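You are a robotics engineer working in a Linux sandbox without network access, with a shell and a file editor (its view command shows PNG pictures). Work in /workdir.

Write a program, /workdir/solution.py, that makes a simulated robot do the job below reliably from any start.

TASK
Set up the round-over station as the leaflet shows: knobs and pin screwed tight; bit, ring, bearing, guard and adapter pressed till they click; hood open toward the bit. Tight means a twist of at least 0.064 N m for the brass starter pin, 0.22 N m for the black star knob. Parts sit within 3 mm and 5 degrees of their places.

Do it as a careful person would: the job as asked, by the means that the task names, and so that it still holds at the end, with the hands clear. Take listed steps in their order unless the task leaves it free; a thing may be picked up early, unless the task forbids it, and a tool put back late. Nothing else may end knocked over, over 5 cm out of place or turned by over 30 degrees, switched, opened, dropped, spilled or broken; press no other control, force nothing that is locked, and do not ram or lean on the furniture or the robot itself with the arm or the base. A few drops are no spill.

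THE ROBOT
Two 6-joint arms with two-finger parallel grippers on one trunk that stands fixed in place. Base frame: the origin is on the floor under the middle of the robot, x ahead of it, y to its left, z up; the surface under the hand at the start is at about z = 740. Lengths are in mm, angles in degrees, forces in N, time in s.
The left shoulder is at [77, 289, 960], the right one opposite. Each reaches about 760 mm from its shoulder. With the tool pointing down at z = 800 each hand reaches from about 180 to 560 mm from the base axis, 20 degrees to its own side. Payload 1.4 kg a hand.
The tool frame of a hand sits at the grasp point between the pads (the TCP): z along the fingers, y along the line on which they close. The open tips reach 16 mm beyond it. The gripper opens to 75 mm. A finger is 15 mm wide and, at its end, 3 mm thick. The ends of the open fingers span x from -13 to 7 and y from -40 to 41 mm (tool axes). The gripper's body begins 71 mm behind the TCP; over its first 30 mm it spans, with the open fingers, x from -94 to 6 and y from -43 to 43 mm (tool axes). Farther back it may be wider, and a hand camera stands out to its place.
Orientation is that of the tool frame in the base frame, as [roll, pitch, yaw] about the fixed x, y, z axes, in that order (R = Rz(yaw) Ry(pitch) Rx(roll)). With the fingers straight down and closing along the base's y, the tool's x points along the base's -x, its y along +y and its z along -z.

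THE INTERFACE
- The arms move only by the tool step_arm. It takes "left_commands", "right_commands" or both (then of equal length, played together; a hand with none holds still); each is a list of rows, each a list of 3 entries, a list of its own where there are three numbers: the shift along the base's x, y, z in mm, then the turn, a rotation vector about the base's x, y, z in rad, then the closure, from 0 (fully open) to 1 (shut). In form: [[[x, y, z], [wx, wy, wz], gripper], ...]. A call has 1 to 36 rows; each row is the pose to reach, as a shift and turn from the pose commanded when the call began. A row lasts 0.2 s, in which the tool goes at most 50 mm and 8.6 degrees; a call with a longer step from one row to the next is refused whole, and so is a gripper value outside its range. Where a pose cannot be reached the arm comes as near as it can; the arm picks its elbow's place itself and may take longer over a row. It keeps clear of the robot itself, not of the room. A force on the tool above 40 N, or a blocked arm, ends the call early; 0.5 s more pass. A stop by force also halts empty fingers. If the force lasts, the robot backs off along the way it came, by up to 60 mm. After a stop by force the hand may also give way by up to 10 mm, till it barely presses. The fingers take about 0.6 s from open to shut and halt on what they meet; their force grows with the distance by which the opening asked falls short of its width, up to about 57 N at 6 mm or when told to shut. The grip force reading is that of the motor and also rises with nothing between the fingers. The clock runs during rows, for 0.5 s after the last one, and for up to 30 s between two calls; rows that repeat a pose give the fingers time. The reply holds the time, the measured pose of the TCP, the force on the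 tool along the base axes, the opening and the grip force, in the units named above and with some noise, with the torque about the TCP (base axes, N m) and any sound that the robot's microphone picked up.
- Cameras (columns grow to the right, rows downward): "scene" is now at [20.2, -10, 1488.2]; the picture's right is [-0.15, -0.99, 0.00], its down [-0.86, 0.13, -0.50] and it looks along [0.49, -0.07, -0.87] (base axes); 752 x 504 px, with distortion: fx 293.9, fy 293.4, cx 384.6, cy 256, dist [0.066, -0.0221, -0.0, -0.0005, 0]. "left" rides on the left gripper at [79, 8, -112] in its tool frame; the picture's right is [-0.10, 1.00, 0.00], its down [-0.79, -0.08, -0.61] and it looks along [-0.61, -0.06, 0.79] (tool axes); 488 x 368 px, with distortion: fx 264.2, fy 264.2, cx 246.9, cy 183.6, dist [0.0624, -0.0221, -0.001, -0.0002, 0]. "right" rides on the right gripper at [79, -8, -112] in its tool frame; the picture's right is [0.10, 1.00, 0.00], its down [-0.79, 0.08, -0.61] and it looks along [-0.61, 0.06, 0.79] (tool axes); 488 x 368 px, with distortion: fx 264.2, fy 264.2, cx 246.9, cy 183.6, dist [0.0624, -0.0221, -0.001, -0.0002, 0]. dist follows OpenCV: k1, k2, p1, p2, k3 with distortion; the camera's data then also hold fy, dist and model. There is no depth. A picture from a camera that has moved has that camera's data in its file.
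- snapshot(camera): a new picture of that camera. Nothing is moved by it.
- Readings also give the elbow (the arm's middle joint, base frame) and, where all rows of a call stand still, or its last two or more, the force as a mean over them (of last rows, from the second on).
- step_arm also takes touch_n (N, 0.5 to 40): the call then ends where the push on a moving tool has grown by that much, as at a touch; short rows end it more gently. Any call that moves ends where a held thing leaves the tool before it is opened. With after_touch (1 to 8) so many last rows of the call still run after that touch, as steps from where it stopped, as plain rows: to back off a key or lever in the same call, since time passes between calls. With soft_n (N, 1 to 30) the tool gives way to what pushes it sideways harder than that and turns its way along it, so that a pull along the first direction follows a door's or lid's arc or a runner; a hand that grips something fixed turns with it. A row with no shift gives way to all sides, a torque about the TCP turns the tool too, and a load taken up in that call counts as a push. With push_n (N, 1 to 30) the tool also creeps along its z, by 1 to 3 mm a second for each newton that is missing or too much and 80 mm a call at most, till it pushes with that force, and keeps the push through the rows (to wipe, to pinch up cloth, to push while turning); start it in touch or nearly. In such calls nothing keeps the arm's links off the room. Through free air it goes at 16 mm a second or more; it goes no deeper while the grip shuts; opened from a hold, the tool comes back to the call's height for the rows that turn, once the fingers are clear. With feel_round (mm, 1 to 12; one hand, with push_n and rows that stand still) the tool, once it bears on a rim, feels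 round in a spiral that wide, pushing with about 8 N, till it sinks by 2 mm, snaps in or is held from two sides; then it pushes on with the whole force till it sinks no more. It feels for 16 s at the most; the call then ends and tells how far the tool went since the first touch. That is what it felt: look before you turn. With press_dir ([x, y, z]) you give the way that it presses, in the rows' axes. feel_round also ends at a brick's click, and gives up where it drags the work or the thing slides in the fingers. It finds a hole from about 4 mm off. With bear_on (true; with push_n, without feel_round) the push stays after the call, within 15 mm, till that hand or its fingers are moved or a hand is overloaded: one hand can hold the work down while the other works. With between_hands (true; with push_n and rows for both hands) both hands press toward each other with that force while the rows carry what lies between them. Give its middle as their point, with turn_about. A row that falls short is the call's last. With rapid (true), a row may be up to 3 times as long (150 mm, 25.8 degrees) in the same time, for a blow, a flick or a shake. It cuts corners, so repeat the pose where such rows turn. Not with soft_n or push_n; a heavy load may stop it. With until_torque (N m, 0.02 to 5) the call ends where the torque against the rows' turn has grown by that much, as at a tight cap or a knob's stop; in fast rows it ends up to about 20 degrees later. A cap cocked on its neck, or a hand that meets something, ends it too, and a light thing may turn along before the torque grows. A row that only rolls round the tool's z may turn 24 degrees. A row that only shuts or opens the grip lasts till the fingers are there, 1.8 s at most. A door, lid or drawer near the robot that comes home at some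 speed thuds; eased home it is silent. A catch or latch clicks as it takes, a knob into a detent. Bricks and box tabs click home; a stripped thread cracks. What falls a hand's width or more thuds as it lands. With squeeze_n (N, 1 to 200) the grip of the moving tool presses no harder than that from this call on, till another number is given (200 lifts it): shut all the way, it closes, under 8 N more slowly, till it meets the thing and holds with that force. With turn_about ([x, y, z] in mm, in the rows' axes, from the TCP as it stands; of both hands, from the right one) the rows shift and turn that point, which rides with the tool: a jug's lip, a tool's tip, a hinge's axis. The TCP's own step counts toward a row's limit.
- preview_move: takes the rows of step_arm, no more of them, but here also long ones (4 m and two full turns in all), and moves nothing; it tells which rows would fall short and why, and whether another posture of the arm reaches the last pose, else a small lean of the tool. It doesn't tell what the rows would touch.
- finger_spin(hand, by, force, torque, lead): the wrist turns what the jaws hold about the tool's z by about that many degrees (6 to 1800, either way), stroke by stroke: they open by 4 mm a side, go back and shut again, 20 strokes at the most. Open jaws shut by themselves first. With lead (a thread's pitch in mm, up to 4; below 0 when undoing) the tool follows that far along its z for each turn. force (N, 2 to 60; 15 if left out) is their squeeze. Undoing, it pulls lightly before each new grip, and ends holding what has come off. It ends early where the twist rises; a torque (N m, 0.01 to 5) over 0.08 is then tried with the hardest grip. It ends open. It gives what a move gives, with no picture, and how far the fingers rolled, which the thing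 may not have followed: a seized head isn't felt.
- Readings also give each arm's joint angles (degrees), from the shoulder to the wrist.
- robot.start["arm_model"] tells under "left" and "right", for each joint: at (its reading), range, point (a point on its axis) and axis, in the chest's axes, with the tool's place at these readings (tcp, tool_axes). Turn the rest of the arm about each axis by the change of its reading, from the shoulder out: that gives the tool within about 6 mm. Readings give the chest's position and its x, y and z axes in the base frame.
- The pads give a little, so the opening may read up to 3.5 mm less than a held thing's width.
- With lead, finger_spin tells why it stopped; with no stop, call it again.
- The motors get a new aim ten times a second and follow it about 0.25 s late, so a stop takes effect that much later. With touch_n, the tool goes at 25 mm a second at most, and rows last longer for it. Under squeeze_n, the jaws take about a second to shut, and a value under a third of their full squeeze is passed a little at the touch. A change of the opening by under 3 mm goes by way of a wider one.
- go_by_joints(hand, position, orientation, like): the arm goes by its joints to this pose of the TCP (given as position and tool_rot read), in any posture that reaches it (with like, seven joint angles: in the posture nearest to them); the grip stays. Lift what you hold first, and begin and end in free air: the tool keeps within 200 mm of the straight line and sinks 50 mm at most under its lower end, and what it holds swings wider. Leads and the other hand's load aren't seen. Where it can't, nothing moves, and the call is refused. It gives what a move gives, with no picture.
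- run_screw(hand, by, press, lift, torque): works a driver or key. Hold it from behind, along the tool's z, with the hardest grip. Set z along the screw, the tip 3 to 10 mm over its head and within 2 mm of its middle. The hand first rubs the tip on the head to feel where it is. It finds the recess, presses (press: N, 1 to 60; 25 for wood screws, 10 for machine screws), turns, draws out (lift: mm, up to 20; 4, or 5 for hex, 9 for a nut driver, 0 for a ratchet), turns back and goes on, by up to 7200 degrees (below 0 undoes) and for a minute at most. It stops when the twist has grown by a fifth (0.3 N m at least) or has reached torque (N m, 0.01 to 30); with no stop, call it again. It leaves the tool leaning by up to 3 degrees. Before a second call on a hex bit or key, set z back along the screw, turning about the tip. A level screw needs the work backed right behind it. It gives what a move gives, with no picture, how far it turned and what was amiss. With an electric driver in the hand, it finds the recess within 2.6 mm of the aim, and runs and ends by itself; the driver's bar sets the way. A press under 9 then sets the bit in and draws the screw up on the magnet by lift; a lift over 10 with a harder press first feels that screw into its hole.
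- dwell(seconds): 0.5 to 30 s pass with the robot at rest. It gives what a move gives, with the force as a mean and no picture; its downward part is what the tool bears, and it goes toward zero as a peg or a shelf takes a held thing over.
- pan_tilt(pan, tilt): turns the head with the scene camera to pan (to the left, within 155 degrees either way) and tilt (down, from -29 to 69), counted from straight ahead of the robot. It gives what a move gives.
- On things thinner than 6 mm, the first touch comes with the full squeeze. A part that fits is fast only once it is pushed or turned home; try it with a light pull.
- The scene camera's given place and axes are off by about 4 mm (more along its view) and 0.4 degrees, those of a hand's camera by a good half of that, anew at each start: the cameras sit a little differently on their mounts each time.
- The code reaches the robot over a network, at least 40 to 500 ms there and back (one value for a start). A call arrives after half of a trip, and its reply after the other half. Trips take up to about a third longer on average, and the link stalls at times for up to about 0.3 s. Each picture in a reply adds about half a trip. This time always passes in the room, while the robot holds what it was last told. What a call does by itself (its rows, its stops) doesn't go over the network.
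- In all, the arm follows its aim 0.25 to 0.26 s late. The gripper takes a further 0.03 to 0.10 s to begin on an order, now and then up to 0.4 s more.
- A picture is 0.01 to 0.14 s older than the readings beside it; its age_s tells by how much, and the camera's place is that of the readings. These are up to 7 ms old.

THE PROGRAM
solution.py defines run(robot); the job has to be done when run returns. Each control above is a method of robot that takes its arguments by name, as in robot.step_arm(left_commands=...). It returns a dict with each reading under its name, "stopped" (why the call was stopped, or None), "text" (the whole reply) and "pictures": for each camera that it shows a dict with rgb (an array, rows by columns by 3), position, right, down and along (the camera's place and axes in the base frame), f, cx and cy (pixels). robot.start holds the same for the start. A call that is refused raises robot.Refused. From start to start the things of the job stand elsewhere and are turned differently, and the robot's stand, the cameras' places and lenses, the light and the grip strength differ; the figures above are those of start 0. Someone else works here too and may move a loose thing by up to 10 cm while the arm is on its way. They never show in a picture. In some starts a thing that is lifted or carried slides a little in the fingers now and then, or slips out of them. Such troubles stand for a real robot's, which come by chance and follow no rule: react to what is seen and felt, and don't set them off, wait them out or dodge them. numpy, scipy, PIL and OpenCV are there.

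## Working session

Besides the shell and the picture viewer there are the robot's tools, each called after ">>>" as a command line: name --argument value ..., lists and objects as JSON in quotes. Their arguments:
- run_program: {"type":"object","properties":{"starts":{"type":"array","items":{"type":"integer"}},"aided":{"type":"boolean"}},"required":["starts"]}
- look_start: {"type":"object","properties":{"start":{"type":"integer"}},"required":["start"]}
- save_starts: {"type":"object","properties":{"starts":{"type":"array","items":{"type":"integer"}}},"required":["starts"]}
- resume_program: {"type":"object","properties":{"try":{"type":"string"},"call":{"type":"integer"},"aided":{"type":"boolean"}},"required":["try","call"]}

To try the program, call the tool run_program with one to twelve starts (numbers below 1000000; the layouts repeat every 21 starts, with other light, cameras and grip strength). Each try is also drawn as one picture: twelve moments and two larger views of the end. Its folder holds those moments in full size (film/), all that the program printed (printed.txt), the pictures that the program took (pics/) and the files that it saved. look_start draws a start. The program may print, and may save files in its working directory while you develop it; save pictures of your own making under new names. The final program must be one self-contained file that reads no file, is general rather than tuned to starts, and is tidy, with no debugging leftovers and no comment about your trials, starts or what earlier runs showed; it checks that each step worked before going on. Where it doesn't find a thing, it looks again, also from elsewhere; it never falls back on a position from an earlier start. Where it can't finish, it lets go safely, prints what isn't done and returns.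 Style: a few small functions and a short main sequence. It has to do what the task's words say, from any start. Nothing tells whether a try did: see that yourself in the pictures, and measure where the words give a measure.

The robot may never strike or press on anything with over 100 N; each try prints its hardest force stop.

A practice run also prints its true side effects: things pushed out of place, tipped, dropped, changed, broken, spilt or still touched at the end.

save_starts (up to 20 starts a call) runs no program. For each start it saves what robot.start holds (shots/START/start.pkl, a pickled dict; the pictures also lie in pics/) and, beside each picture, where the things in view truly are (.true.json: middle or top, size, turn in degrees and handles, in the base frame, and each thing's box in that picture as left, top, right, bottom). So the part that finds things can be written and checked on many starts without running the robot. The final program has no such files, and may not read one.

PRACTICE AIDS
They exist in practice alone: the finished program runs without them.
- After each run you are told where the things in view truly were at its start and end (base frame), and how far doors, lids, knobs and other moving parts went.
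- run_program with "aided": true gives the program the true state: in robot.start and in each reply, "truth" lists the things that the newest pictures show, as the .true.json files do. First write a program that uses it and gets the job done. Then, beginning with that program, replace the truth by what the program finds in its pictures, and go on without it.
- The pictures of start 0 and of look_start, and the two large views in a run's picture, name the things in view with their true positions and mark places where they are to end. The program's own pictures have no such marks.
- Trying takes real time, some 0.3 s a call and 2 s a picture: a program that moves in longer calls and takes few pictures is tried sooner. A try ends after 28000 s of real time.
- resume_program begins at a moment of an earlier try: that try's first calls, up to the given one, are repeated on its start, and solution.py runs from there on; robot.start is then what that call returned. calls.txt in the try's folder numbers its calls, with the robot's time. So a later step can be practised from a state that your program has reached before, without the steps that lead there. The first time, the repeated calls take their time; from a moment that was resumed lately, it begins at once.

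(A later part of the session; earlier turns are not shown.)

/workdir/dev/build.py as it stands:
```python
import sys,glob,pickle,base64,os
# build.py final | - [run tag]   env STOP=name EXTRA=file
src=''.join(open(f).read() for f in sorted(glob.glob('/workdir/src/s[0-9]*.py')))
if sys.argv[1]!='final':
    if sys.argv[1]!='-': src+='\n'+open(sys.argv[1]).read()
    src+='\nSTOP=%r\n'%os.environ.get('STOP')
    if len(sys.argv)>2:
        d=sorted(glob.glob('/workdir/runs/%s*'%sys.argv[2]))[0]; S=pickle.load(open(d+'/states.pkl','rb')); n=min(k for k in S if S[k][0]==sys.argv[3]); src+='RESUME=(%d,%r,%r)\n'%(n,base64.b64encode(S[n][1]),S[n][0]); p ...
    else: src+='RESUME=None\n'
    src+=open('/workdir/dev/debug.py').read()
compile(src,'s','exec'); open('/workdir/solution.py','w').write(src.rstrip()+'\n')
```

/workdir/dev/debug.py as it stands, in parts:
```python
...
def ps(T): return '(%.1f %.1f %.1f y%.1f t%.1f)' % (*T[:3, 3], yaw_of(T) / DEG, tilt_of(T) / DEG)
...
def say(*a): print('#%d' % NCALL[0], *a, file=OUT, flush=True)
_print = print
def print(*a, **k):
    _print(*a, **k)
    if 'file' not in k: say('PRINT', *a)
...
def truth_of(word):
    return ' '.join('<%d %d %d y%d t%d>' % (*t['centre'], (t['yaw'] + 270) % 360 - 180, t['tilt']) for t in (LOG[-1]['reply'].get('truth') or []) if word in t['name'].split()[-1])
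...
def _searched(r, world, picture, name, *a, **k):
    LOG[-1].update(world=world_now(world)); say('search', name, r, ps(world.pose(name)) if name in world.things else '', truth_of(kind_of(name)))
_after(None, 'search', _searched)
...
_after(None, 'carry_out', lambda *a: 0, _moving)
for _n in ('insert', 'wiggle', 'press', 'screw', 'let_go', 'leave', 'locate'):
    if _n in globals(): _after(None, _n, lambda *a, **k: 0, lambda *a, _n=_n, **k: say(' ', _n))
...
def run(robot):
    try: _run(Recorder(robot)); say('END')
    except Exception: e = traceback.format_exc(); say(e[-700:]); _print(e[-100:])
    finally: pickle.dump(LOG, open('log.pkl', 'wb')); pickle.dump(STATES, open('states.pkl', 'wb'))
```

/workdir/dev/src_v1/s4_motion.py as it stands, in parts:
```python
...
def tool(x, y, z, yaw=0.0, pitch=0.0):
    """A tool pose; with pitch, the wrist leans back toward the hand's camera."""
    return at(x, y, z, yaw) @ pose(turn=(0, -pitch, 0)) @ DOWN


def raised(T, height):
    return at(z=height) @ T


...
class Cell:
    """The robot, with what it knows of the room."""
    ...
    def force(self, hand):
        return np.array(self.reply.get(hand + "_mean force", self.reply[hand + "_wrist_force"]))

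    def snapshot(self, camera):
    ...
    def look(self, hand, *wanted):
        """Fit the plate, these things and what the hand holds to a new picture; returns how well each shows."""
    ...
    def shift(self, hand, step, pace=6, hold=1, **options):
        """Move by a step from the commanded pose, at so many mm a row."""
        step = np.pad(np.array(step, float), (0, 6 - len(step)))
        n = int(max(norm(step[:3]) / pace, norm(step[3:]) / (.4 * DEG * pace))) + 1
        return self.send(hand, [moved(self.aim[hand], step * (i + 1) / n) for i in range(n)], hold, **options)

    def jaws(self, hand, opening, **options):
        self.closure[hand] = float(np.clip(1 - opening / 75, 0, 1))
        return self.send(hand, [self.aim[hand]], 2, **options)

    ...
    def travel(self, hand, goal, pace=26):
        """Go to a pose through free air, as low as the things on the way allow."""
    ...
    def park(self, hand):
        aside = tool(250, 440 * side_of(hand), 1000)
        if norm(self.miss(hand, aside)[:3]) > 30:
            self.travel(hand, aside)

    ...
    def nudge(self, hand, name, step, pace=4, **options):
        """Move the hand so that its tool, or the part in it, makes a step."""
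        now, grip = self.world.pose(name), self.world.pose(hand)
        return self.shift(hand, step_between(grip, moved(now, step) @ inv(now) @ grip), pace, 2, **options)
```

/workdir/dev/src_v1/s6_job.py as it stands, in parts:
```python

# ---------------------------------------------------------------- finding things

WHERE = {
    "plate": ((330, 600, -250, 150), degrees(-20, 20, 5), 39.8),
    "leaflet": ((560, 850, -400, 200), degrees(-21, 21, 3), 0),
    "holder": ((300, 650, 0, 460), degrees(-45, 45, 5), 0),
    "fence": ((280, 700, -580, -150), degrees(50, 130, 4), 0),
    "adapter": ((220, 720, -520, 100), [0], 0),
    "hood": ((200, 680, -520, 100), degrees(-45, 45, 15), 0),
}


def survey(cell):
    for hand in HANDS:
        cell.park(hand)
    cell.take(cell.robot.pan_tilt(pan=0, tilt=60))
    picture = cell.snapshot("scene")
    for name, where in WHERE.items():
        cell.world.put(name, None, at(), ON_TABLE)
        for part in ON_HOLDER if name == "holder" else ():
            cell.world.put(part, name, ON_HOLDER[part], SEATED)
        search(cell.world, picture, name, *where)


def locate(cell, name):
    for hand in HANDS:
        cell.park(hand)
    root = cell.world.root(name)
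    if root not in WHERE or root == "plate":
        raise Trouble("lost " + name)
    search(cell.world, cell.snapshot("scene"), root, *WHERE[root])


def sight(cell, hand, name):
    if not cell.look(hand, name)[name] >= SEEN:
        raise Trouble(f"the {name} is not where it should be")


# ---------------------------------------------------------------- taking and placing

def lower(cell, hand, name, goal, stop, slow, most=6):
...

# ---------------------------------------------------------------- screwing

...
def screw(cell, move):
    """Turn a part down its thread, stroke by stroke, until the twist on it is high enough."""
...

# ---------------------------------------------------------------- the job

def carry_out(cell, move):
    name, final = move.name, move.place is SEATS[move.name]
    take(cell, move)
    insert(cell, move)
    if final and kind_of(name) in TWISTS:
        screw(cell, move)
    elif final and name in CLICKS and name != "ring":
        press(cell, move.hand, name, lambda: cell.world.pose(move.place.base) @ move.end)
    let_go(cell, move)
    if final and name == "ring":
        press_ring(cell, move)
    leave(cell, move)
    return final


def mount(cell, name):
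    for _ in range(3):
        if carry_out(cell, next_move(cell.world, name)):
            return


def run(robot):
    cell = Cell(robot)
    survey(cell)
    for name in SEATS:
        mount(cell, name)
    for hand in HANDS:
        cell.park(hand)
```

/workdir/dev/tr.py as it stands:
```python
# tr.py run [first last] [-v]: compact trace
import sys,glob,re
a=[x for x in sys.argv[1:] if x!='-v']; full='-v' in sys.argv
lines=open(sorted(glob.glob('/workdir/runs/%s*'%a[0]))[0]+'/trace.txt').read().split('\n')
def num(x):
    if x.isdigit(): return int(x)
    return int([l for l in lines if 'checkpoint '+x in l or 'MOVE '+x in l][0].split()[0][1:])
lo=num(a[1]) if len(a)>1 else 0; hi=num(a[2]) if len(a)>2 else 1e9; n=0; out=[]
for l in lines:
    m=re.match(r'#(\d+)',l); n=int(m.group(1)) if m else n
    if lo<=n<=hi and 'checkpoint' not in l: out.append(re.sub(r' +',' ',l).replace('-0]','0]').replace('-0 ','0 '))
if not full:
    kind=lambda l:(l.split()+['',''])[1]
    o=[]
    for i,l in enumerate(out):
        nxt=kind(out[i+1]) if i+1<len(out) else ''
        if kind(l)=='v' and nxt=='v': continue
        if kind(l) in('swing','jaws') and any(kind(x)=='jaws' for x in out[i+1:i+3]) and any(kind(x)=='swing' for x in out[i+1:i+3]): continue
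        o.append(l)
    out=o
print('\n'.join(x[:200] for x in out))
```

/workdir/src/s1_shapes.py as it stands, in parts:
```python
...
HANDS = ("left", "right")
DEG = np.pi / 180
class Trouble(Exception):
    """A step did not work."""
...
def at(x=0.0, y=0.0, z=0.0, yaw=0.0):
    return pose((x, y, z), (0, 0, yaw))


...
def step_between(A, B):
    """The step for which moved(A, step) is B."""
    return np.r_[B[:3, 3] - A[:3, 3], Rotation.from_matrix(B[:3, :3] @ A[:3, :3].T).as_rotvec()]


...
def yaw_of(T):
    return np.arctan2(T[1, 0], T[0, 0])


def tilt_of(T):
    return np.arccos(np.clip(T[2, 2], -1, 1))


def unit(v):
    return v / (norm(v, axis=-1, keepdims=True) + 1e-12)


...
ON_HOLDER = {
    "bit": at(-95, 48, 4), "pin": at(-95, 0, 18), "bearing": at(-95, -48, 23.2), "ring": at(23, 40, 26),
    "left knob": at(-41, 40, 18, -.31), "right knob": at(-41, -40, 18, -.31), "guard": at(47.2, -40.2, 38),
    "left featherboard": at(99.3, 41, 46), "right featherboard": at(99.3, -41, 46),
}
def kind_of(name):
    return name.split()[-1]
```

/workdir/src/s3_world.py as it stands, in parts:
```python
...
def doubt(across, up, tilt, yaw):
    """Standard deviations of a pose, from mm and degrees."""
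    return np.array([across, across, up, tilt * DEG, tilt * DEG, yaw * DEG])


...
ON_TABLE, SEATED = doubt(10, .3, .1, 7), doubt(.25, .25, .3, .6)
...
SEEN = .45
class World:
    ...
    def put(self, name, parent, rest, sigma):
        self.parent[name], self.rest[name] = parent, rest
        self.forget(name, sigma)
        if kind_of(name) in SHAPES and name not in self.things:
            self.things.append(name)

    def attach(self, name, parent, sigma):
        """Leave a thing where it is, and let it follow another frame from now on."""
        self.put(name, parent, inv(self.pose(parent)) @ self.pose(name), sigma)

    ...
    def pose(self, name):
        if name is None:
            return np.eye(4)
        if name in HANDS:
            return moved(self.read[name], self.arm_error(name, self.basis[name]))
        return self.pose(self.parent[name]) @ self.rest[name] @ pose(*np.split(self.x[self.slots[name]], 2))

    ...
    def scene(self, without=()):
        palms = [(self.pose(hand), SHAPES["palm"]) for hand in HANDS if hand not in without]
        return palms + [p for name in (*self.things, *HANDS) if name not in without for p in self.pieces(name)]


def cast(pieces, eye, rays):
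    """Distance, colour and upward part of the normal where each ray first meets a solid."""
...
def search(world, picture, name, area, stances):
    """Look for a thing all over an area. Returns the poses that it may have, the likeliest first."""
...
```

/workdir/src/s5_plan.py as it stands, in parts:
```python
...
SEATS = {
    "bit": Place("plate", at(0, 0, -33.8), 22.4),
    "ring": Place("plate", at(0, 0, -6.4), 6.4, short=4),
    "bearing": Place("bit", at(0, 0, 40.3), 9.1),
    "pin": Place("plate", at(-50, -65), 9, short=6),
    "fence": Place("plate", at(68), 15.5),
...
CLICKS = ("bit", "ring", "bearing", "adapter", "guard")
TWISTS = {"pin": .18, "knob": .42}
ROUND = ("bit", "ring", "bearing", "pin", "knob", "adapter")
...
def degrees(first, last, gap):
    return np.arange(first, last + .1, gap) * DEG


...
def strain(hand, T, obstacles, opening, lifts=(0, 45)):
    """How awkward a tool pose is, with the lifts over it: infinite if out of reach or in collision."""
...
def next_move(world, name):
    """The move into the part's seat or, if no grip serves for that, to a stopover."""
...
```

View /tmp/m.png

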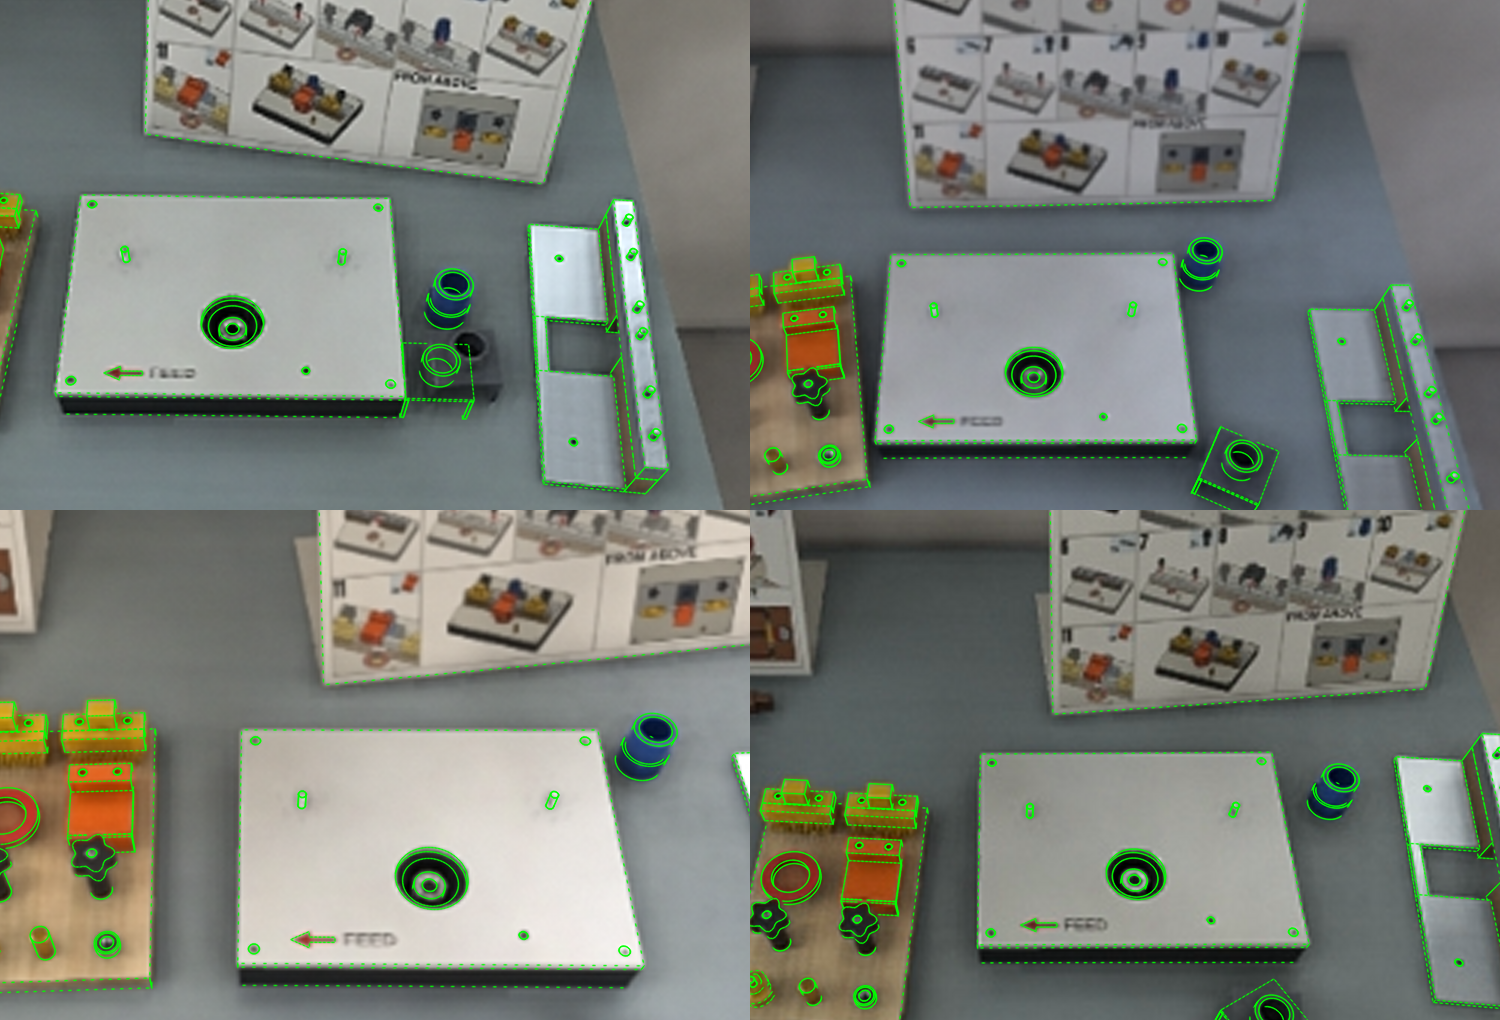

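```bash
cd /workdir; python3 - <<'E'
p='src/s6_job.py'; s=open(p).read()
a=s.index('# ---------------------------------------------------------------- screwing'); b=s.index('# ---------------------------------------------------------------- the job')
screwing=s[a:b]
head='''

# ---------------------------------------------------------------- finding things

def upright(first, last, gap, lift=0):
    return [at(z=lift, yaw=yaw) for yaw in degrees(first, last, gap)]


WHERE = {
    "plate": ((330, 600, -250, 150), upright(-20, 20, 5, 39.8)),
    "leaflet": ((560, 850, -400, 200), upright(-21, 21, 3)),
    "holder": ((280, 680, 0, 480), upright(-45, 45, 5)),
    "fence": ((280, 700, -580, -150), upright(50, 130, 4)),
    "adapter": ((200, 720, -520, 100), [at()]),
    "hood": ((180, 680, -520, 100), upright(-180, 165, 15)),
}


def overview(cell):
    for hand in HANDS:
        cell.park(hand)
    return cell.snapshot("scene")


def survey(cell):
    cell.take(cell.robot.pan_tilt(pan=0, tilt=60))
    picture = overview(cell)
    for name, where in WHERE.items():
        cell.world.put(name, None, at(), ON_TABLE)
        for part in ON_HOLDER if name == "holder" else ():
            cell.world.put(part, name, ON_HOLDER[part], SEATED)
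        search(cell.world, picture, name, *where)


def viewpoints(world, name):
    """Hands and tool poses with a free view of a thing, the easiest first."""
    spot, views = raised(world.pose(name), 20)[:3, 3], []
    obstacles = world.scene([name, *HANDS])
    for hand, yaw, pitch in product(HANDS, degrees(-90, 90, 30), degrees(-5, 25, 15)):
        T = tool(*spot, yaw, pitch) @ at(z=-105)
        eye = (T @ world.rest[hand + " camera"])[:3, 3]
        hidden = cast(obstacles, eye, unit(spot - eye)[None])[0][0] < norm(spot - eye)
        views.append((strain(hand, T, obstacles, 75, (0,)) + 3 * hidden + .3 * abs(yaw) - pitch, hand, T))
    return [(hand, T) for cost, hand, T in sorted(views, key=lambda view: view[0]) if np.isfinite(cost)]


def examine(cell, name):
    """Search near a thing's supposed place with a hand's camera, if need be from another side."""
    world = cell.world
    x, y = world.pose(name)[:2, 3]
    for hand, T in viewpoints(world, name)[:9:4]:
        cell.park(HANDS[hand == "left"])
        cell.closure[hand] = 0
        cell.travel(hand, T)
        cell.look(hand)
        if search(world, cell.picture, name, (x - 50, x + 50, y - 50, y + 50), WHERE[name][1]):
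            return True
    return False


def locate(cell, name):
    root = cell.world.root(name)
    if root not in WHERE or root == "plate":
        raise Trouble("lost " + name)
    search(cell.world, overview(cell), root, *WHERE[root])
    if root in ("hood", "adapter"):
        examine(cell, root)


def sight(cell, hand, name):
    if not cell.look(hand, name)[name] >= SEEN:
        raise Trouble(f"the {name} is not where it should be")


# ---------------------------------------------------------------- taking and placing

def lower(cell, hand, name, goal, stop, entry=-9, most=6):
    """Steer the tool or its part down to `stop` over a goal, until a push or a click. Returns the height reached.

    It waits over the guide's entry till it is in line, and goes straight on below it.
    """
    waits = 0
    for _ in range(36):
        miss = cell.miss(name, goal())
        height, aside = -miss[2], norm(miss[:2])
        if height < stop + 1 or cell.force(hand)[2] > most or "snap" in cell.sounds:
            break
        stride = min(height - stop + .3, max(3, .7 * (height - max(entry + 2, -2))))
        if entry + 1 < height < entry + 6 and aside > 1.1 and waits < 5:
            stride, waits = height - entry - 3, waits + 1
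        step = miss * (.9 if aside > 3 else .6) * (height > entry - 1)
        cell.nudge(hand, name, np.r_[step[:2], -stride, step[3:]], max(1.6, stride / 3))
    return -cell.miss(name, goal())[2]


def ease(cell, hand):
    """Take the push off what the hand bears on."""
    if cell.force(hand)[2] > 5:
        cell.shift(hand, (0, 0, cell.force(hand)[2] / 2), 3, 2)


def take(cell, move):
    world, name, hand = cell.world, move.name, move.hand
    goal = lambda: world.pose(name) @ move.hold
    cell.park(HANDS[hand == "left"])
    cell.closure[hand], cell.sounds = 1 - move.grip.wide / 75, ""
    cell.travel(hand, raised(goal(), 48))
    sight(cell, hand, name)
    lower(cell, hand, hand, goal, 22)
    sight(cell, hand, name)
    if lower(cell, hand, hand, goal, 0) > 3:
        raise Trouble(f"the fingers met something beside the {name}")
    cell.jaws(hand, 0)
    if not -5 < world.opening[hand] - move.grip.width < 3:
        raise Trouble(f"the fingers missed the {name}")
    world.attach(name, hand, doubt(1.2, 1, 2, 4))
    cell.shift(hand, (0, 0, 40), 5, 2)
    sight(cell, hand, name)


def insert(cell, move):
    """Set the part into its guide; where it lands on the rim, lift it and aim anew."""
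    world, name, hand, place = cell.world, move.name, move.hand, move.place
    goal = lambda: world.pose(place.base) @ move.end
    beside = lambda: world.pose(place.base) @ at(place.aside) @ move.end
    cell.travel(hand, raised(beside(), place.entry + 30) @ inv(world.pose(name)) @ world.pose(hand), 20)
    sight(cell, hand, name)
    lower(cell, hand, name, beside, place.entry + 9)
    sight(cell, hand, name)
    for _ in range(6):
        lower(cell, hand, name, goal, place.short if name == "ring" else -4, place.entry)
        if "snap" in cell.sounds:
            return
        sight(cell, hand, name)
        miss = cell.miss(name, goal())
        if -miss[2] < max(place.short + 1.3, place.entry - 2.5) and norm(miss[:2]) < 2:
            return
        if cell.force(hand)[2] > 6:
            ease(cell, hand)
            cell.shift(hand, (0, 0, 7), 3, 2)
            sight(cell, hand, name)
    raise Trouble(f"the {name} does not go in")


def press(cell, hand, name, goal):
    lower(cell, hand, name, goal, -8, 99, 30)
    if "snap" not in cell.sounds:
        raise Trouble("no click was heard")


def let_go(cell, move):
    world, name, hand = cell.world, move.name, move.hand
    ease(cell, hand)
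    off = inv(world.pose(move.place.base) @ move.end) @ world.pose(name)
    world.put(name, move.place.base, move.end @ at(yaw=yaw_of(off)), doubt(1, 1, 1.5, 2))
    cell.jaws(hand, world.opening[hand] + 10)


def press_ring(cell, move):
    """Push it flush with the fingertips."""
    cell.shift(move.hand, (0, 0, 14), 5, 2)
    cell.jaws(move.hand, 43)
    goal = lambda: cell.world.pose("plate") @ raised(move.end, 6.4 - move.grip.low) @ move.hold
    lower(cell, move.hand, move.hand, goal, 6)
    press(cell, move.hand, move.hand, goal)


def leave(cell, move):
    """Lift the hand off a part and check that it sits in its place."""
    world, name, place = cell.world, move.name, move.place
    cell.shift(move.hand, (0, 0, 40), 6, 2)
    sight(cell, move.hand, name)
    rest = inv(world.pose(place.base)) @ world.pose(name)
    off = step_between(move.end, rest)
    if place.base != "table":
        if norm(off[:3]) > 3 or tilt_of(rest) > 5 * DEG:
            raise Trouble(f"the {name} does not sit in its place")
        world.put(name, place.base, move.end @ at(yaw=off[5] * (kind_of(name) in ROUND)), SEATED)


'''
tail='''# ---------------------------------------------------------------- the job

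def carry_out(cell, move):
    name, final = move.name, move.place is SEATS[move.name]
    goal = lambda: cell.world.pose(move.place.base) @ move.end
    take(cell, move)
    insert(cell, move)
    if final and kind_of(name) in TWISTS:
        screw(cell, move)
    elif final and name in CLICKS and name != "ring":
        press(cell, move.hand, name, goal)
    elif name != "ring" and -cell.miss(name, goal())[2] > .8:
        lower(cell, move.hand, name, goal, -3, 99, 14)
    let_go(cell, move)
    if final and name == "ring":
        press_ring(cell, move)
    leave(cell, move)
    return final


def mount(cell, name):
    if name == "hood":
        examine(cell, name)
    for _ in range(3):
        try:
            if carry_out(cell, next_move(cell.world, name)):
                return
        except Trouble as trouble:
            print(trouble)
            if cell.world.parent[name] in HANDS or cell.world.root(name) == "plate":
                overview(cell)
                raise
            locate(cell, name)
    raise Trouble("gave up")


def run(robot):
    cell = Cell(robot)
    survey(cell)
    for name in SEATS:
        mount(cell, name)
    for hand in HANDS:
        cell.park(hand)
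'''
open(p,'w').write(head+screwing+tail)
p='dev/debug.py'; s=open(p).read()
s=s.replace("say('search', name, r, ps(world.pose(name)) if name in world.things else '', truth_of(kind_of(name)))","say('search', name, ps(world.pose(name)), truth_of(kind_of(name)), ' '.join('%.2f/y%d' % (a, yaw_of(T) / DEG) for a, T in world.trials[:4]))")
s=s.replace("'wiggle', ","'examine', ")
s=s.replace("e = traceback.format_exc(); say(e[-700:]); _print(e[-100:])","e = traceback.format_exc(); say('FAILED', e.strip().split('\\n')[-1] if 'Trouble' in e[-150:] else e[-900:]); _print(e[-100:])")
open(p,'w').write(s)
E
cd dev; python3 build.py -
```

```text
(no output)
```

>>> run_program --starts '[19,1,2,12]' --aided true

```text
start 19: the program ran to its end; ended at 1626 s after 575 calls; force stops 0; side effects: dust hood is still touched; picture: runs/017_start19/film.png
truly, at the start (base frame, mm): aluminium fence middle [497.0, -361.0, 769.0], turned -7.0 degrees; grey dust hood middle [314.0, -195.0, 767.0], turned -54.0 degrees; yellow featherboard middle [526.0, 247.0, 786.0], turned -92.0 degrees; yellow featherboard middle [522.0, 166.0, 786.0], turned -92.0 degrees; yellow round-over bit middle [336.0, 262.0, 769.0], turned -92.0 degrees; red insert ring middle [454.0, 249.0, 769.0], turned -92.0 degrees; guide bearing middle [332.0, 166.0, 767.0], turned -92.0 degrees; brass starter pin middle [334.0, 214.0, 769.0], turned -92.0 degrees; orange bit guard middle [452.0, 169.0, 777.0], turned -92.0 degrees; blue hose adapter middle [473.0, -251.0, 762.0], turned -107.0 degrees; black star knob middle [390.0, 252.0, 786.0], turned -92.0 degrees; black star knob middle [387.0, 172.0, 786.0], turned -92.0 degrees; red slat middle [513.0, 440.0, 760.0], turned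 0.0 degrees; brown slat middle [513.0, 407.0, 760.0], turned 0.0 degrees; cream slat middle [513.0, 473.0, 760.0], turned 0.0 degrees; brown slat middle [513.0, 506.0, 760.0], turned 0.0 degrees
truly, at the end (base frame, mm): aluminium fence middle [493.0, -30.0, 809.0], turned -90.0 degrees; grey dust hood middle [223.0, -447.0, 971.0], turned 3.0 degrees; yellow featherboard middle [526.0, 247.0, 786.0], turned -92.0 degrees; yellow featherboard middle [522.0, 166.0, 786.0], turned -92.0 degrees; yellow round-over bit middle [440.0, -30.0, 771.0], turned -89.0 degrees; red insert ring middle [440.0, -30.0, 776.0], turned -126.0 degrees; guide bearing middle [440.0, -30.0, 791.0], turned -140.0 degrees; brass starter pin middle [390.0, -95.0, 791.0], turned -125.0 degrees; orange bit guard middle [452.0, 169.0, 777.0], turned -92.0 degrees; blue hose adapter middle [473.0, -251.0, 762.0], turned -107.0 degrees; black star knob middle [508.0, 70.0, 814.0], turned -131.0 degrees; black star knob middle [508.0, -130.0, 814.0], turned -169.0 degrees; red slat middle [513.0, 440.0, 760.0], turned 0.0 degrees; cream slat middle [513.0, 473.0, 760.0], turned 0.0 degrees; brown slat middle [513.0, 407.0, 760.0], turned 0.0 degrees; brown slat middle [513.0, 506.0, 760.0], turned 0.0 degrees
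the hood does not go in
 insert
    raise Trouble(f"the {name} does not go in")
<run_path>.Trouble: the hood does not go in

start 1: the program ran to its end; ended at 1384 s after 531 calls; force stops 0; side effects: none; picture: runs/017_start1/film.png
truly, at the start (base frame, mm): aluminium fence middle [460.0, -452.0, 769.0], turned -6.0 degrees; grey dust hood middle [294.0, -234.0, 767.0], turned -96.0 degrees; yellow featherboard middle [515.0, 197.0, 786.0], turned -94.0 degrees; yellow featherboard middle [510.0, 116.0, 786.0], turned -94.0 degrees; yellow round-over bit middle [326.0, 217.0, 769.0], turned -94.0 degrees; red insert ring middle [444.0, 201.0, 769.0], turned -94.0 degrees; guide bearing middle [320.0, 121.0, 767.0], turned -94.0 degrees; brass starter pin middle [323.0, 169.0, 769.0], turned -94.0 degrees; orange bit guard middle [440.0, 121.0, 777.0], turned -94.0 degrees; blue hose adapter middle [547.0, -343.0, 762.0], turned -118.0 degrees; black star knob middle [380.0, 205.0, 786.0], turned -94.0 degrees; black star knob middle [374.0, 125.0, 786.0], turned -94.0 degrees; drilled bit holder middle [419.0, 163.0, 763.0], turned -94.0 degrees; brown slat middle [513.0, 307.0, 760.0], turned 0.0 degrees; red slat middle [513.0, 340.0, 760.0], turned 0.0 degrees
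truly, at the end (base frame, mm): aluminium fence middle [492.0, -130.0, 809.0], turned -90.0 degrees; grey dust hood middle [496.0, -130.0, 807.0], turned 90.0 degrees; yellow featherboard middle [515.0, 197.0, 786.0], turned -94.0 degrees; yellow featherboard middle [228.0, -448.0, 751.0], turned -92.0 degrees; yellow round-over bit middle [440.0, -130.0, 771.0], turned -101.0 degrees; red insert ring middle [440.0, -130.0, 776.0], turned -125.0 degrees; guide bearing middle [440.0, -130.0, 791.0], turned -150.0 degrees; brass starter pin middle [390.0, -195.0, 791.0], turned -124.0 degrees; orange bit guard middle [440.0, 121.0, 777.0], turned -94.0 degrees; blue hose adapter middle [496.0, -130.0, 839.0], turned -93.0 degrees; black star knob middle [508.0, -30.0, 814.0], turned -157.0 degrees; black star knob middle [508.0, -230.0, 814.0], turned -144.0 degrees; red slat middle [513.0, 439.0, 760.0], turned 0.0 degrees; brown slat middle [513.0, 406.0, 760.0], turned 0.0 degrees; cream slat middle [513.0, 472.0, 760.0], turned 0.0 degrees; cream slat middle [513.0, 373.0, 760.0], turned 0.0 degrees
the fingers missed the right featherboard
the right featherboard is not where it should be
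the right featherboard is not where it should be

  File "solution.py", line 1317, in mount
    raise Trouble("gave up")
<run_path>.Trouble: gave up

start 2: the program ran to its end; ended at 174 s after 96 calls; force stops 0; side effects: insert ring is still touched; picture: runs/017_start2/film.png
truly, at the start (base frame, mm): aluminium fence middle [508.0, -427.0, 769.0], turned -2.0 degrees; grey dust hood middle [359.0, -217.0, 767.0], turned -70.0 degrees; yellow featherboard middle [598.0, 214.0, 786.0], turned -108.0 degrees; yellow featherboard middle [572.0, 136.0, 786.0], turned -108.0 degrees; yellow round-over bit middle [421.0, 280.0, 769.0], turned -108.0 degrees; red insert ring middle [530.0, 236.0, 769.0], turned -108.0 degrees; guide bearing middle [390.0, 189.0, 767.0], turned -108.0 degrees; brass starter pin middle [405.0, 235.0, 769.0], turned -108.0 degrees; orange bit guard middle [506.0, 159.0, 777.0], turned -108.0 degrees; blue hose adapter middle [546.0, -312.0, 762.0], turned -77.0 degrees; black star knob middle [469.0, 256.0, 786.0], turned -108.0 degrees; black star knob middle [444.0, 180.0, 786.0], turned -108.0 degrees; cream slat middle [563.0, 423.0, 760.0], turned 0.0 degrees; red slat middle [563.0, 390.0, 760.0], turned 0.0 degrees; brown slat middle [563.0, 456.0, 760.0], turned 0.0 degrees; brown slat middle [563.0, 357.0, 760.0], turned 0.0 degrees
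truly, at the end (base frame, mm): aluminium fence middle [508.0, -427.0, 769.0], turned -2.0 degrees; grey dust hood middle [359.0, -217.0, 767.0], turned -70.0 degrees; yellow featherboard middle [598.0, 214.0, 786.0], turned -108.0 degrees; yellow featherboard middle [572.0, 136.0, 786.0], turned -108.0 degrees; yellow round-over bit middle [490.0, -80.0, 771.0], turned -89.0 degrees; red insert ring middle [256.0, 437.0, 979.0], turned -100.0 degrees; guide bearing middle [390.0, 189.0, 767.0], turned -108.0 degrees; brass starter pin middle [405.0, 235.0, 769.0], turned -108.0 degrees; orange bit guard middle [506.0, 159.0, 777.0], turned -108.0 degrees; blue hose adapter middle [546.0, -312.0, 762.0], turned -77.0 degrees; black star knob middle [469.0, 256.0, 786.0], turned -108.0 degrees; black star knob middle [444.0, 180.0, 786.0], turned -108.0 degrees; cream slat middle [563.0, 423.0, 760.0], turned 0.0 degrees; brown slat middle [563.0, 456.0, 760.0], turned 0.0 degrees; red slat middle [563.0, 390.0, 760.0], turned 0.0 degrees; red slat middle [563.0, 489.0, 760.0], turned 0.0 degrees
the ring does not go in
 insert
    raise Trouble(f"the {name} does not go in")
<run_path>.Trouble: the ring does not go in

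start 12: the program ran to its end; ended at 50 s after 16 calls; force stops 0; side effects: none; picture: runs/017_start12/film.png
truly, at the start (base frame, mm): aluminium fence middle [488.0, -303.0, 769.0], turned -5.0 degrees; grey dust hood middle [459.0, -186.0, 767.0], turned -88.0 degrees; yellow featherboard middle [614.0, 339.0, 786.0], turned -93.0 degrees; yellow featherboard middle [609.0, 257.0, 786.0], turned -93.0 degrees; yellow round-over bit middle [425.0, 356.0, 769.0], turned -93.0 degrees; red insert ring middle [542.0, 342.0, 769.0], turned -93.0 degrees; guide bearing middle [420.0, 260.0, 767.0], turned -93.0 degrees; brass starter pin middle [422.0, 308.0, 769.0], turned -93.0 degrees; orange bit guard middle [539.0, 262.0, 777.0], turned -93.0 degrees; blue hose adapter middle [531.0, -182.0, 762.0], turned -85.0 degrees; black star knob middle [478.0, 345.0, 786.0], turned -93.0 degrees; black star knob middle [474.0, 265.0, 786.0], turned -93.0 degrees; brown slat middle [563.0, 457.0, 760.0], turned 0.0 degrees; red slat middle [563.0, 490.0, 760.0], turned 0.0 degrees; cream slat middle [563.0, 523.0, 760.0], turned 0.0 degrees; brown slat middle [563.0, 556.0, 760.0], turned 0.0 degrees
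truly, at the end (base frame, mm): aluminium fence middle [488.0, -303.0, 769.0], turned -5.0 degrees; grey dust hood middle [459.0, -186.0, 767.0], turned -88.0 degrees; yellow featherboard middle [614.0, 339.0, 786.0], turned -93.0 degrees; yellow featherboard middle [609.0, 257.0, 786.0], turned -93.0 degrees; yellow round-over bit middle [343.0, 400.0, 755.0], turned -178.0 degrees; red insert ring middle [542.0, 342.0, 769.0], turned -93.0 degrees; guide bearing middle [420.0, 260.0, 767.0], turned -93.0 degrees; brass starter pin middle [422.0, 308.0, 769.0], turned -93.0 degrees; orange bit guard middle [539.0, 262.0, 777.0], turned -93.0 degrees; blue hose adapter middle [531.0, -182.0, 762.0], turned -85.0 degrees; black star knob middle [478.0, 345.0, 786.0], turned -93.0 degrees; black star knob middle [474.0, 265.0, 786.0], turned -93.0 degrees; brown slat middle [563.0, 457.0, 760.0], turned 0.0 degrees; drilled bit holder middle [518.0, 303.0, 763.0], turned -93.0 degrees; red slat middle [563.0, 490.0, 760.0], turned 0.0 degrees; cream slat middle [563.0, 523.0, 760.0], turned 0.0 degrees
the left hand stopped on its way: stopped in row 10 (left hand): the held thing left the tool; the commanded pose is now the measured one
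ped in row 10 (left hand): the held thing left the tool; the commanded pose is now the measured one
```

```bash
cd /workdir/dev; python3 tr.py 017_start12 5; echo; python3 tr.py 017_start2 ring | head -24; echo; python3 tr.py 017_start1 hood; echo; python3 tr.py 017_start19 hood | head -32
```

```text
#6 look plate 0.80 bit 0.65 (424.1 354.9 744.2 y-3.4 t0.1) <425 356 769 y-3 t0>
#7 v [3.0 -2.1 22.3|-0.7 -0.4 -1.2] [-1 0 0]
#8 look plate 0.98 bit 0.70 (424.0 354.9 744.2 y-3.4 t0.1) <425 356 769 y-3 t0>
#10 v [0.4 -0.0 -0.1|0.0 -0.1 0.0] [0 0 1]
#11 jaws 30.4 [0 0 2]
#13 look plate 0.92 bit 0.86 (422.3 355.4 780.4 y-3.2 t0.5) <423 356 804 y-3 t0>
#13 insert
#14 ! stopped stopped in row 10 (left hand): the held thing left the tool; the comma
#14 PRINT the left hand stopped on its way: stopped in row 10 (left hand): the held thing left the tool; the commanded pose is now the measured one
#16 FAILED <run_path>.Trouble: the left hand stopped on its way: stopped in row 10 (left hand): the held thing left the tool; the commanded pose is now the measured one


#32 look plate 0.81 bit 0.93 (493.7 -76.2 746.6 y0.0 t0.2) <490 -80 771 y1 t0>
#32 MOVE ring left 6.5 (528.2 239.9 785.0 y-6.4 t25.0) > plate (488.5 -72.4 792.5 y-36.1 t25.0)
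#34 look plate 0.90 ring 0.65 (533.9 238.5 765.9 y-18.4 t0.0) <530 236 769 y-18 t0> <390 189 767 y-18 t0>
#35 v [0.5 -0.7 22.7|-0.6 -0.2 0.5] [0 0 1]
#36 look plate 1.00 ring 0.67 (533.9 238.6 765.9 y-18.4 t0.0) <530 236 769 y-18 t0> <390 189 767 y-18 t0>
#38 v [-0.5 -1.0 -0.1|0.0 0.2 -0.2] [-2 0 0]
#39 jaws 53.7 [-1 0 2]
#41 look plate 0.92 ring 0.94 (535.0 239.6 800.3 y-18.4 t0.8) <531 236 802 y-18 t0> <390 189 767 y-18 t0>
#41 insert
#43 look plate 0.80 ring 0.88 (493.5 -73.4 810.4 y-48.3 t0.3) <490 -77 814 y-48 t1> <390 189 767 y-18 t0>
#45 v [0.3 -1.5 14.8|-0.1 -0.3 -0.0] [-1 1 0]
#46 look plate 0.80 ring 0.72 (494.2 -76.1 787.4 y-48.0 t0.4) <491 -79 791 y-48 t1> <390 189 767 y-18 t0>
#50 v [0.4 0.3 6.9|0.1 0.0 0.1] [1 -1 6]
#51 look plate 0.83 ring 0.69 (493.0 -74.6 779.6 y-47.9 t0.1) <489 -78 783 y-48 t1> <390 189 767 y-18 t0>
#54 look plate 0.80 ring 0.71 (493.0 -74.9 782.2 y-47.9 t0.2) <489 -78 786 y-48 t1> <390 189 767 y-18 t0>
#59 v [-1.1 -0.9 5.0|-0.2 -0.1 0.0] [1 0 6]
#60 look plate 0.85 ring 0.65 (492.5 -76.2 779.3 y-48.0 t0.5) <489 -79 783 y-48 t1> <390 189 767 y-18 t0>
#63 v [2.2 -2.2 5.2|-0.6 -0.3 0.1] [-2 2 6]
#64 look plate 0.83 ring 0.71 (494.9 -78.7 779.3 y-48.1 t0.9) <491 -82 783 y-48 t1> <390 189 767 y-18 t0>
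#67 look plate 0.84 ring 0.63 (493.3 -77.5 779.2 y-48.2 t0.4) <489 -80 783 y-48 t1> <390 189 767 y-18 t0>
#70 v [-1.4 0.3 5.3|0.0 0.3 -0.1] [1 -1 8]
#71 look plate 0.85 ring 0.71 (491.5 -76.1 779.3 y-48.1 t0.3) <488 -79 783 y-48 t0> <390 189 767 y-18 t0>
#74 look plate 0.84 ring 0.69 (490.0 -72.7 782.7 y-48.0 t0.9) <486 -76 787 y-48 t1> <390 189 767 y-18 t0>
#80 v [1.9 -1.8 5.2|-0.4 -0.8 0.0] [0 0 6]

#442 look plate 0.94 right knob 0.90 (511.3 -221.3 785.6 y-72.5 t0.2) <508 -30 814 y-67 t0> <508 -230 814 y-54 t0>
#442 examine
#444 look plate 0.94
#444 search hood (297.8 -228.9 740.0 y175.7 t0.0) <294 -234 767 y-6 t0> 0.27/y175 0.24/y-92 0.24/y80 0.24/y85
#444 MOVE hood right 2.9 (296.9 -225.2 794.7 y-76.3 t10.0) > fence (498.8 -125.1 834.6 y108.9 t10.0)
#446 look plate 0.79 hood 0.69 (297.8 -228.9 740.0 y175.6 t0.0) <294 -234 767 y-6 t0>
#447 v [-0.4 1.1 21.8|0.2 0.1 1.3] [0 0 0]
#448 look plate 0.84 hood 0.63 (297.8 -229.0 740.0 y175.6 t0.0) <294 -234 767 y-6 t0>
#450 v [0.1 0.3 0.9|0.2 -0.3 0.1] [0 0 1]
#451 jaws 30.6 [-2 0 4]
#453 look plate 0.85 hood 0.82 (298.2 -229.8 776.2 y175.4 t0.8) <295 -234 804 y-6 t0>
#453 insert
#456 look plate 0.93 hood 0.80 (500.7 -125.5 818.5 y2.8 t1.1) <500 -134 847 y-178 t0>
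#457 v [0.9 0.9 13.0|0.1 0.2 1.4] [-1 -1 0]
#458 look plate 0.94 hood 0.74 (502.5 -120.8 792.4 y2.4 t0.2) <501 -130 820 y-179 t1>
#463 v [2.2 0.1 3.6|-0.1 -0.6 -0.1] [0 0 9]
#464 look plate 0.80 hood 0.79 (499.0 -121.2 783.9 y0.9 t0.6) <498 -130 813 y-180 t1>
#467 look plate 0.94 hood 0.72 (497.5 -120.3 788.1 y0.9 t0.3) <496 -130 816 y-180 t0>
#473 v [0.7 0.4 -1.2|0.0 -0.2 -0.2] [3 1 9]
#474 look plate 0.95 hood 0.79 (497.3 -120.4 778.8 y0.9 t0.3) <496 -130 807 y-180 t0>
#474 let_go
#476 jaws 40.2 [0 0 0]
#476 leave
#478 look plate 0.93 hood 0.74 (498.4 -121.3 780.0 y2.6 t0.9) <496 -130 807 y-180 t0>
#478 MOVE adapter right 2.1 (548.6 -332.3 784.7 y0.0 t10.0) > hood (494.1 -123.0 859.5 y25.0 t10.0)
#480 look plate 0.99 adapter 0.94 (552.3 -333.2 740.0 y0.0 t0.0) <547 -343 762 y-28 t0>
#481 v [0.5 0.3 21.6|0.0 -0.0 0.6] [0 0 0]
#482 look plate 0.97 adapter 0.91 (552.5 -333.1 740.0 y0.0 t0.0) <547 -343 762 y-28 t0>
#484 v [0.9 -0.3 -0.1|0.1 -0.0 0.1] [0 0 1]
#485 jaws 33.7 [-1 0 2]
#487 look plate 0.97 adapter 0.93 (552.1 -333.6 772.3 y0.1 t0.7) <547 -343 794 y-27 t0>
#487 insert
#489 look plate 0.91 adapter 0.83 (495.9 -122.5 865.3 y24.7 t0.5) <495 -131 888 y-3 t0>
#490 v [-0.5 -1.7 28.1|-0.0 0.2 -0.3] [3 1 0]
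#491 look plate 0.78 adapter 0.83 (496.8 -122.4 842.8 y24.6 t0.2) <495 -131 866 y-3 t0>
#501 v [-0.1 0.2 2.8|0.1 -0.4 0.0] [1 0 9]
#502 look plate 0.64 adapter 0.72 (498.1 -121.5 818.8 y24.7 t0.5) <496 -130 842 y-3 t1>
#502 press
#503 v [0.3 0.2 2.5|0.0 -0.5 0.0] [0 0 8]
#504 ! heard snap
#504 v [0.3 0.0 0.0|0.1 -0.6 0.0] [1 0 11]
#504 let_go
#506 jaws 44.0 [-3 -1 0]
#506 leave
#508 look plate 0.82 adapter 0.82 (498.0 -121.5 815.4 y24.7 t0.6) <496 -130 839 y-3 t1>
#508 MOVE right featherboard right 6.2 (503.7 124.0 811.8 y-2.6 t50.0) > fence (453.8 -214.3 855.8 y1.0 t50.0)
#510 look plate 0.88 right featherboard 0.80 (511.8 123.5 785.7 y-2.6 t0.0) <515 197 786 y-4 t0> <510 116 786 y-4 t0>
#511 v [-0.7 0.3 20.9|-0.2 0.1 0.0] [0 0 0]
#512 look plate 0.94 right featherboard 0.87 (511.8 123.5 785.8 y-2.6 t0.0) <515 197 786 y-4 t0> <510 116 786 y-4 t0>
#515 v [-0.2 0.0 -1.3|0.0 -0.0 -0.1] [0 0 1]
#516 jaws 31.7 [0 1 2]
#516 PRINT the fingers missed the right featherboard
#516 locate
#519 search holder (413.5 169.4 740.0 y-2.7 t0.0) 0.17/y-2 0.16/y-2 0.16/y-2 0.16/y-2
#519 MOVE right featherboard right 6.2 (502.6 123.9 812.1 y-2.7 t50.0) > fence (453.8 -214.4 855.8 y1.0 t50.0)
#520 ! heard thud
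#522 look plate 0.89 right featherboard 0.00 (510.6 123.8 786.0 y-2.6 t0.0) <515 197 786 y-4 t0> <228 -448 751 y-2 t56>
#522 PRINT the right featherboard is not where it should be
#522 locate
#525 search holder (413.4 169.4 740.0 y-2.7 t0.0) 0.17/y-2 0.17/y-2 0.17/y-2 0.17/y-2
#525 MOVE right featherboard right 6.2 (502.6 124.0 812.1 y-2.7 t50.0) > fence (453.8 -214.4 855.8 y1.0 t50.0)
#528 look plate 0.87 right featherboard 0.00 (510.6 123.8 786.0 y-2.6 t0.0) <515 197 786 y-4 t0> <228 -448 751 y-2 t56>
#528 PRINT the right featherboard is not where it should be
#528 locate
#531 search holder (413.5 169.4 740.0 y-2.8 t0.0) 0.17/y-2 0.17/y-2 0.17/y-2 0.16/y-2
#531 FAILED <run_path>.Trouble: gave up


#492 look plate 0.96 right knob 0.64 (506.3 -133.2 785.9 y-106.5 t0.7) <508 70 814 y-41 t0> <508 -130 814 y-79 t0>
#492 examine
#494 look plate 0.96
#494 search hood (312.0 -195.9 740.0 y-55.9 t0.0) <314 -195 767 y36 t0> 0.22/y-55 0.21/y-145 0.21/y38 0.18/y127
#494 MOVE hood right 2.2 (309.5 -192.2 794.7 y-55.9 t15.0) > fence (491.3 -33.5 834.8 y-0.6 t14.9)
#496 look plate 0.95 hood 0.58 (312.0 -195.8 740.0 y-56.1 t0.0) <314 -195 767 y36 t0>
#498 v [-0.8 0.8 20.8|-0.3 0.2 -0.0] [0 0 0]
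#499 look plate 0.87 hood 0.53 (311.9 -195.8 740.0 y-56.2 t0.0) <314 -195 767 y36 t0>
#501 v [-0.3 -0.5 0.0|-0.2 -0.1 -0.3] [0 0 1]
#502 jaws 30.6 [-1 0 4]
#504 look plate 0.90 hood 0.51 (312.7 -196.9 776.4 y-55.5 t0.4) <315 -195 804 y36 t0>
#504 insert
#506 look plate 0.94 hood 0.66 (499.7 -38.3 811.9 y-1.4 t0.9) <499 -35 840 y90 t1>
#509 v [0.7 0.8 14.2|0.2 -0.3 0.1] [-3 -2 -1]
#510 look plate 0.93 hood 0.64 (501.9 -31.6 795.0 y-0.3 t0.3) <501 -29 824 y91 t0>
#514 v [2.0 0.8 3.2|0.3 -0.6 0.3] [1 0 8]
#515 look plate 0.89 hood 0.62 (499.0 -33.0 783.9 y-0.2 t0.6) <498 -30 813 y91 t1>
#518 look plate 0.91 hood 0.67 (498.9 -33.1 789.0 y-0.2 t0.7) <498 -30 817 y91 t1>
#528 v [1.4 0.0 2.7|0.4 -0.4 -0.2] [3 1 8]
#529 look plate 0.93 hood 0.62 (498.8 -33.7 784.0 y-0.9 t0.6) <498 -31 812 y90 t1>
#532 look plate 0.95 hood 0.70 (498.6 -33.5 790.9 y-0.8 t0.3) <498 -30 819 y90 t1>
#538 v [1.2 0.8 3.5|0.1 -0.3 -0.1] [3 0 7]
#539 look plate 0.91 hood 0.59 (498.4 -33.2 784.0 y-0.7 t0.3) <498 -30 812 y90 t1>
#542 look plate 0.88 hood 0.64 (498.1 -32.9 789.8 y-0.7 t0.2) <498 -30 818 y90 t1>
#551 v [1.6 -0.4 2.5|0.3 -0.3 -0.1] [4 0 10]
#552 look plate 0.98 hood 0.60 (498.6 -33.8 783.8 y-0.7 t0.6) <498 -31 812 y90 t1>
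#555 look plate 0.96 hood 0.66 (498.7 -33.8 786.5 y-0.7 t0.6) <498 -31 815 y90 t2>
#559 v [1.6 -0.2 1.9|-0.2 -0.3 0.1] [4 -1 11]
#560 look plate 0.93 hood 0.60 (498.6 -33.7 783.9 y-0.5 t0.4) <498 -30 812 y90 t2>
#563 look plate 0.91 hood 0.64 (498.2 -33.6 790.1 y-0.5 t0.3) <498 -30 818 y90 t1>
#568 v [1.6 0.4 2.8|0.0 -0.5 -0.1] [4 0 10]
#569 look plate 0.87 hood 0.60 (498.4 -33.2 783.5 y-0.6 t0.4) <498 -30 812 y90 t2>
```

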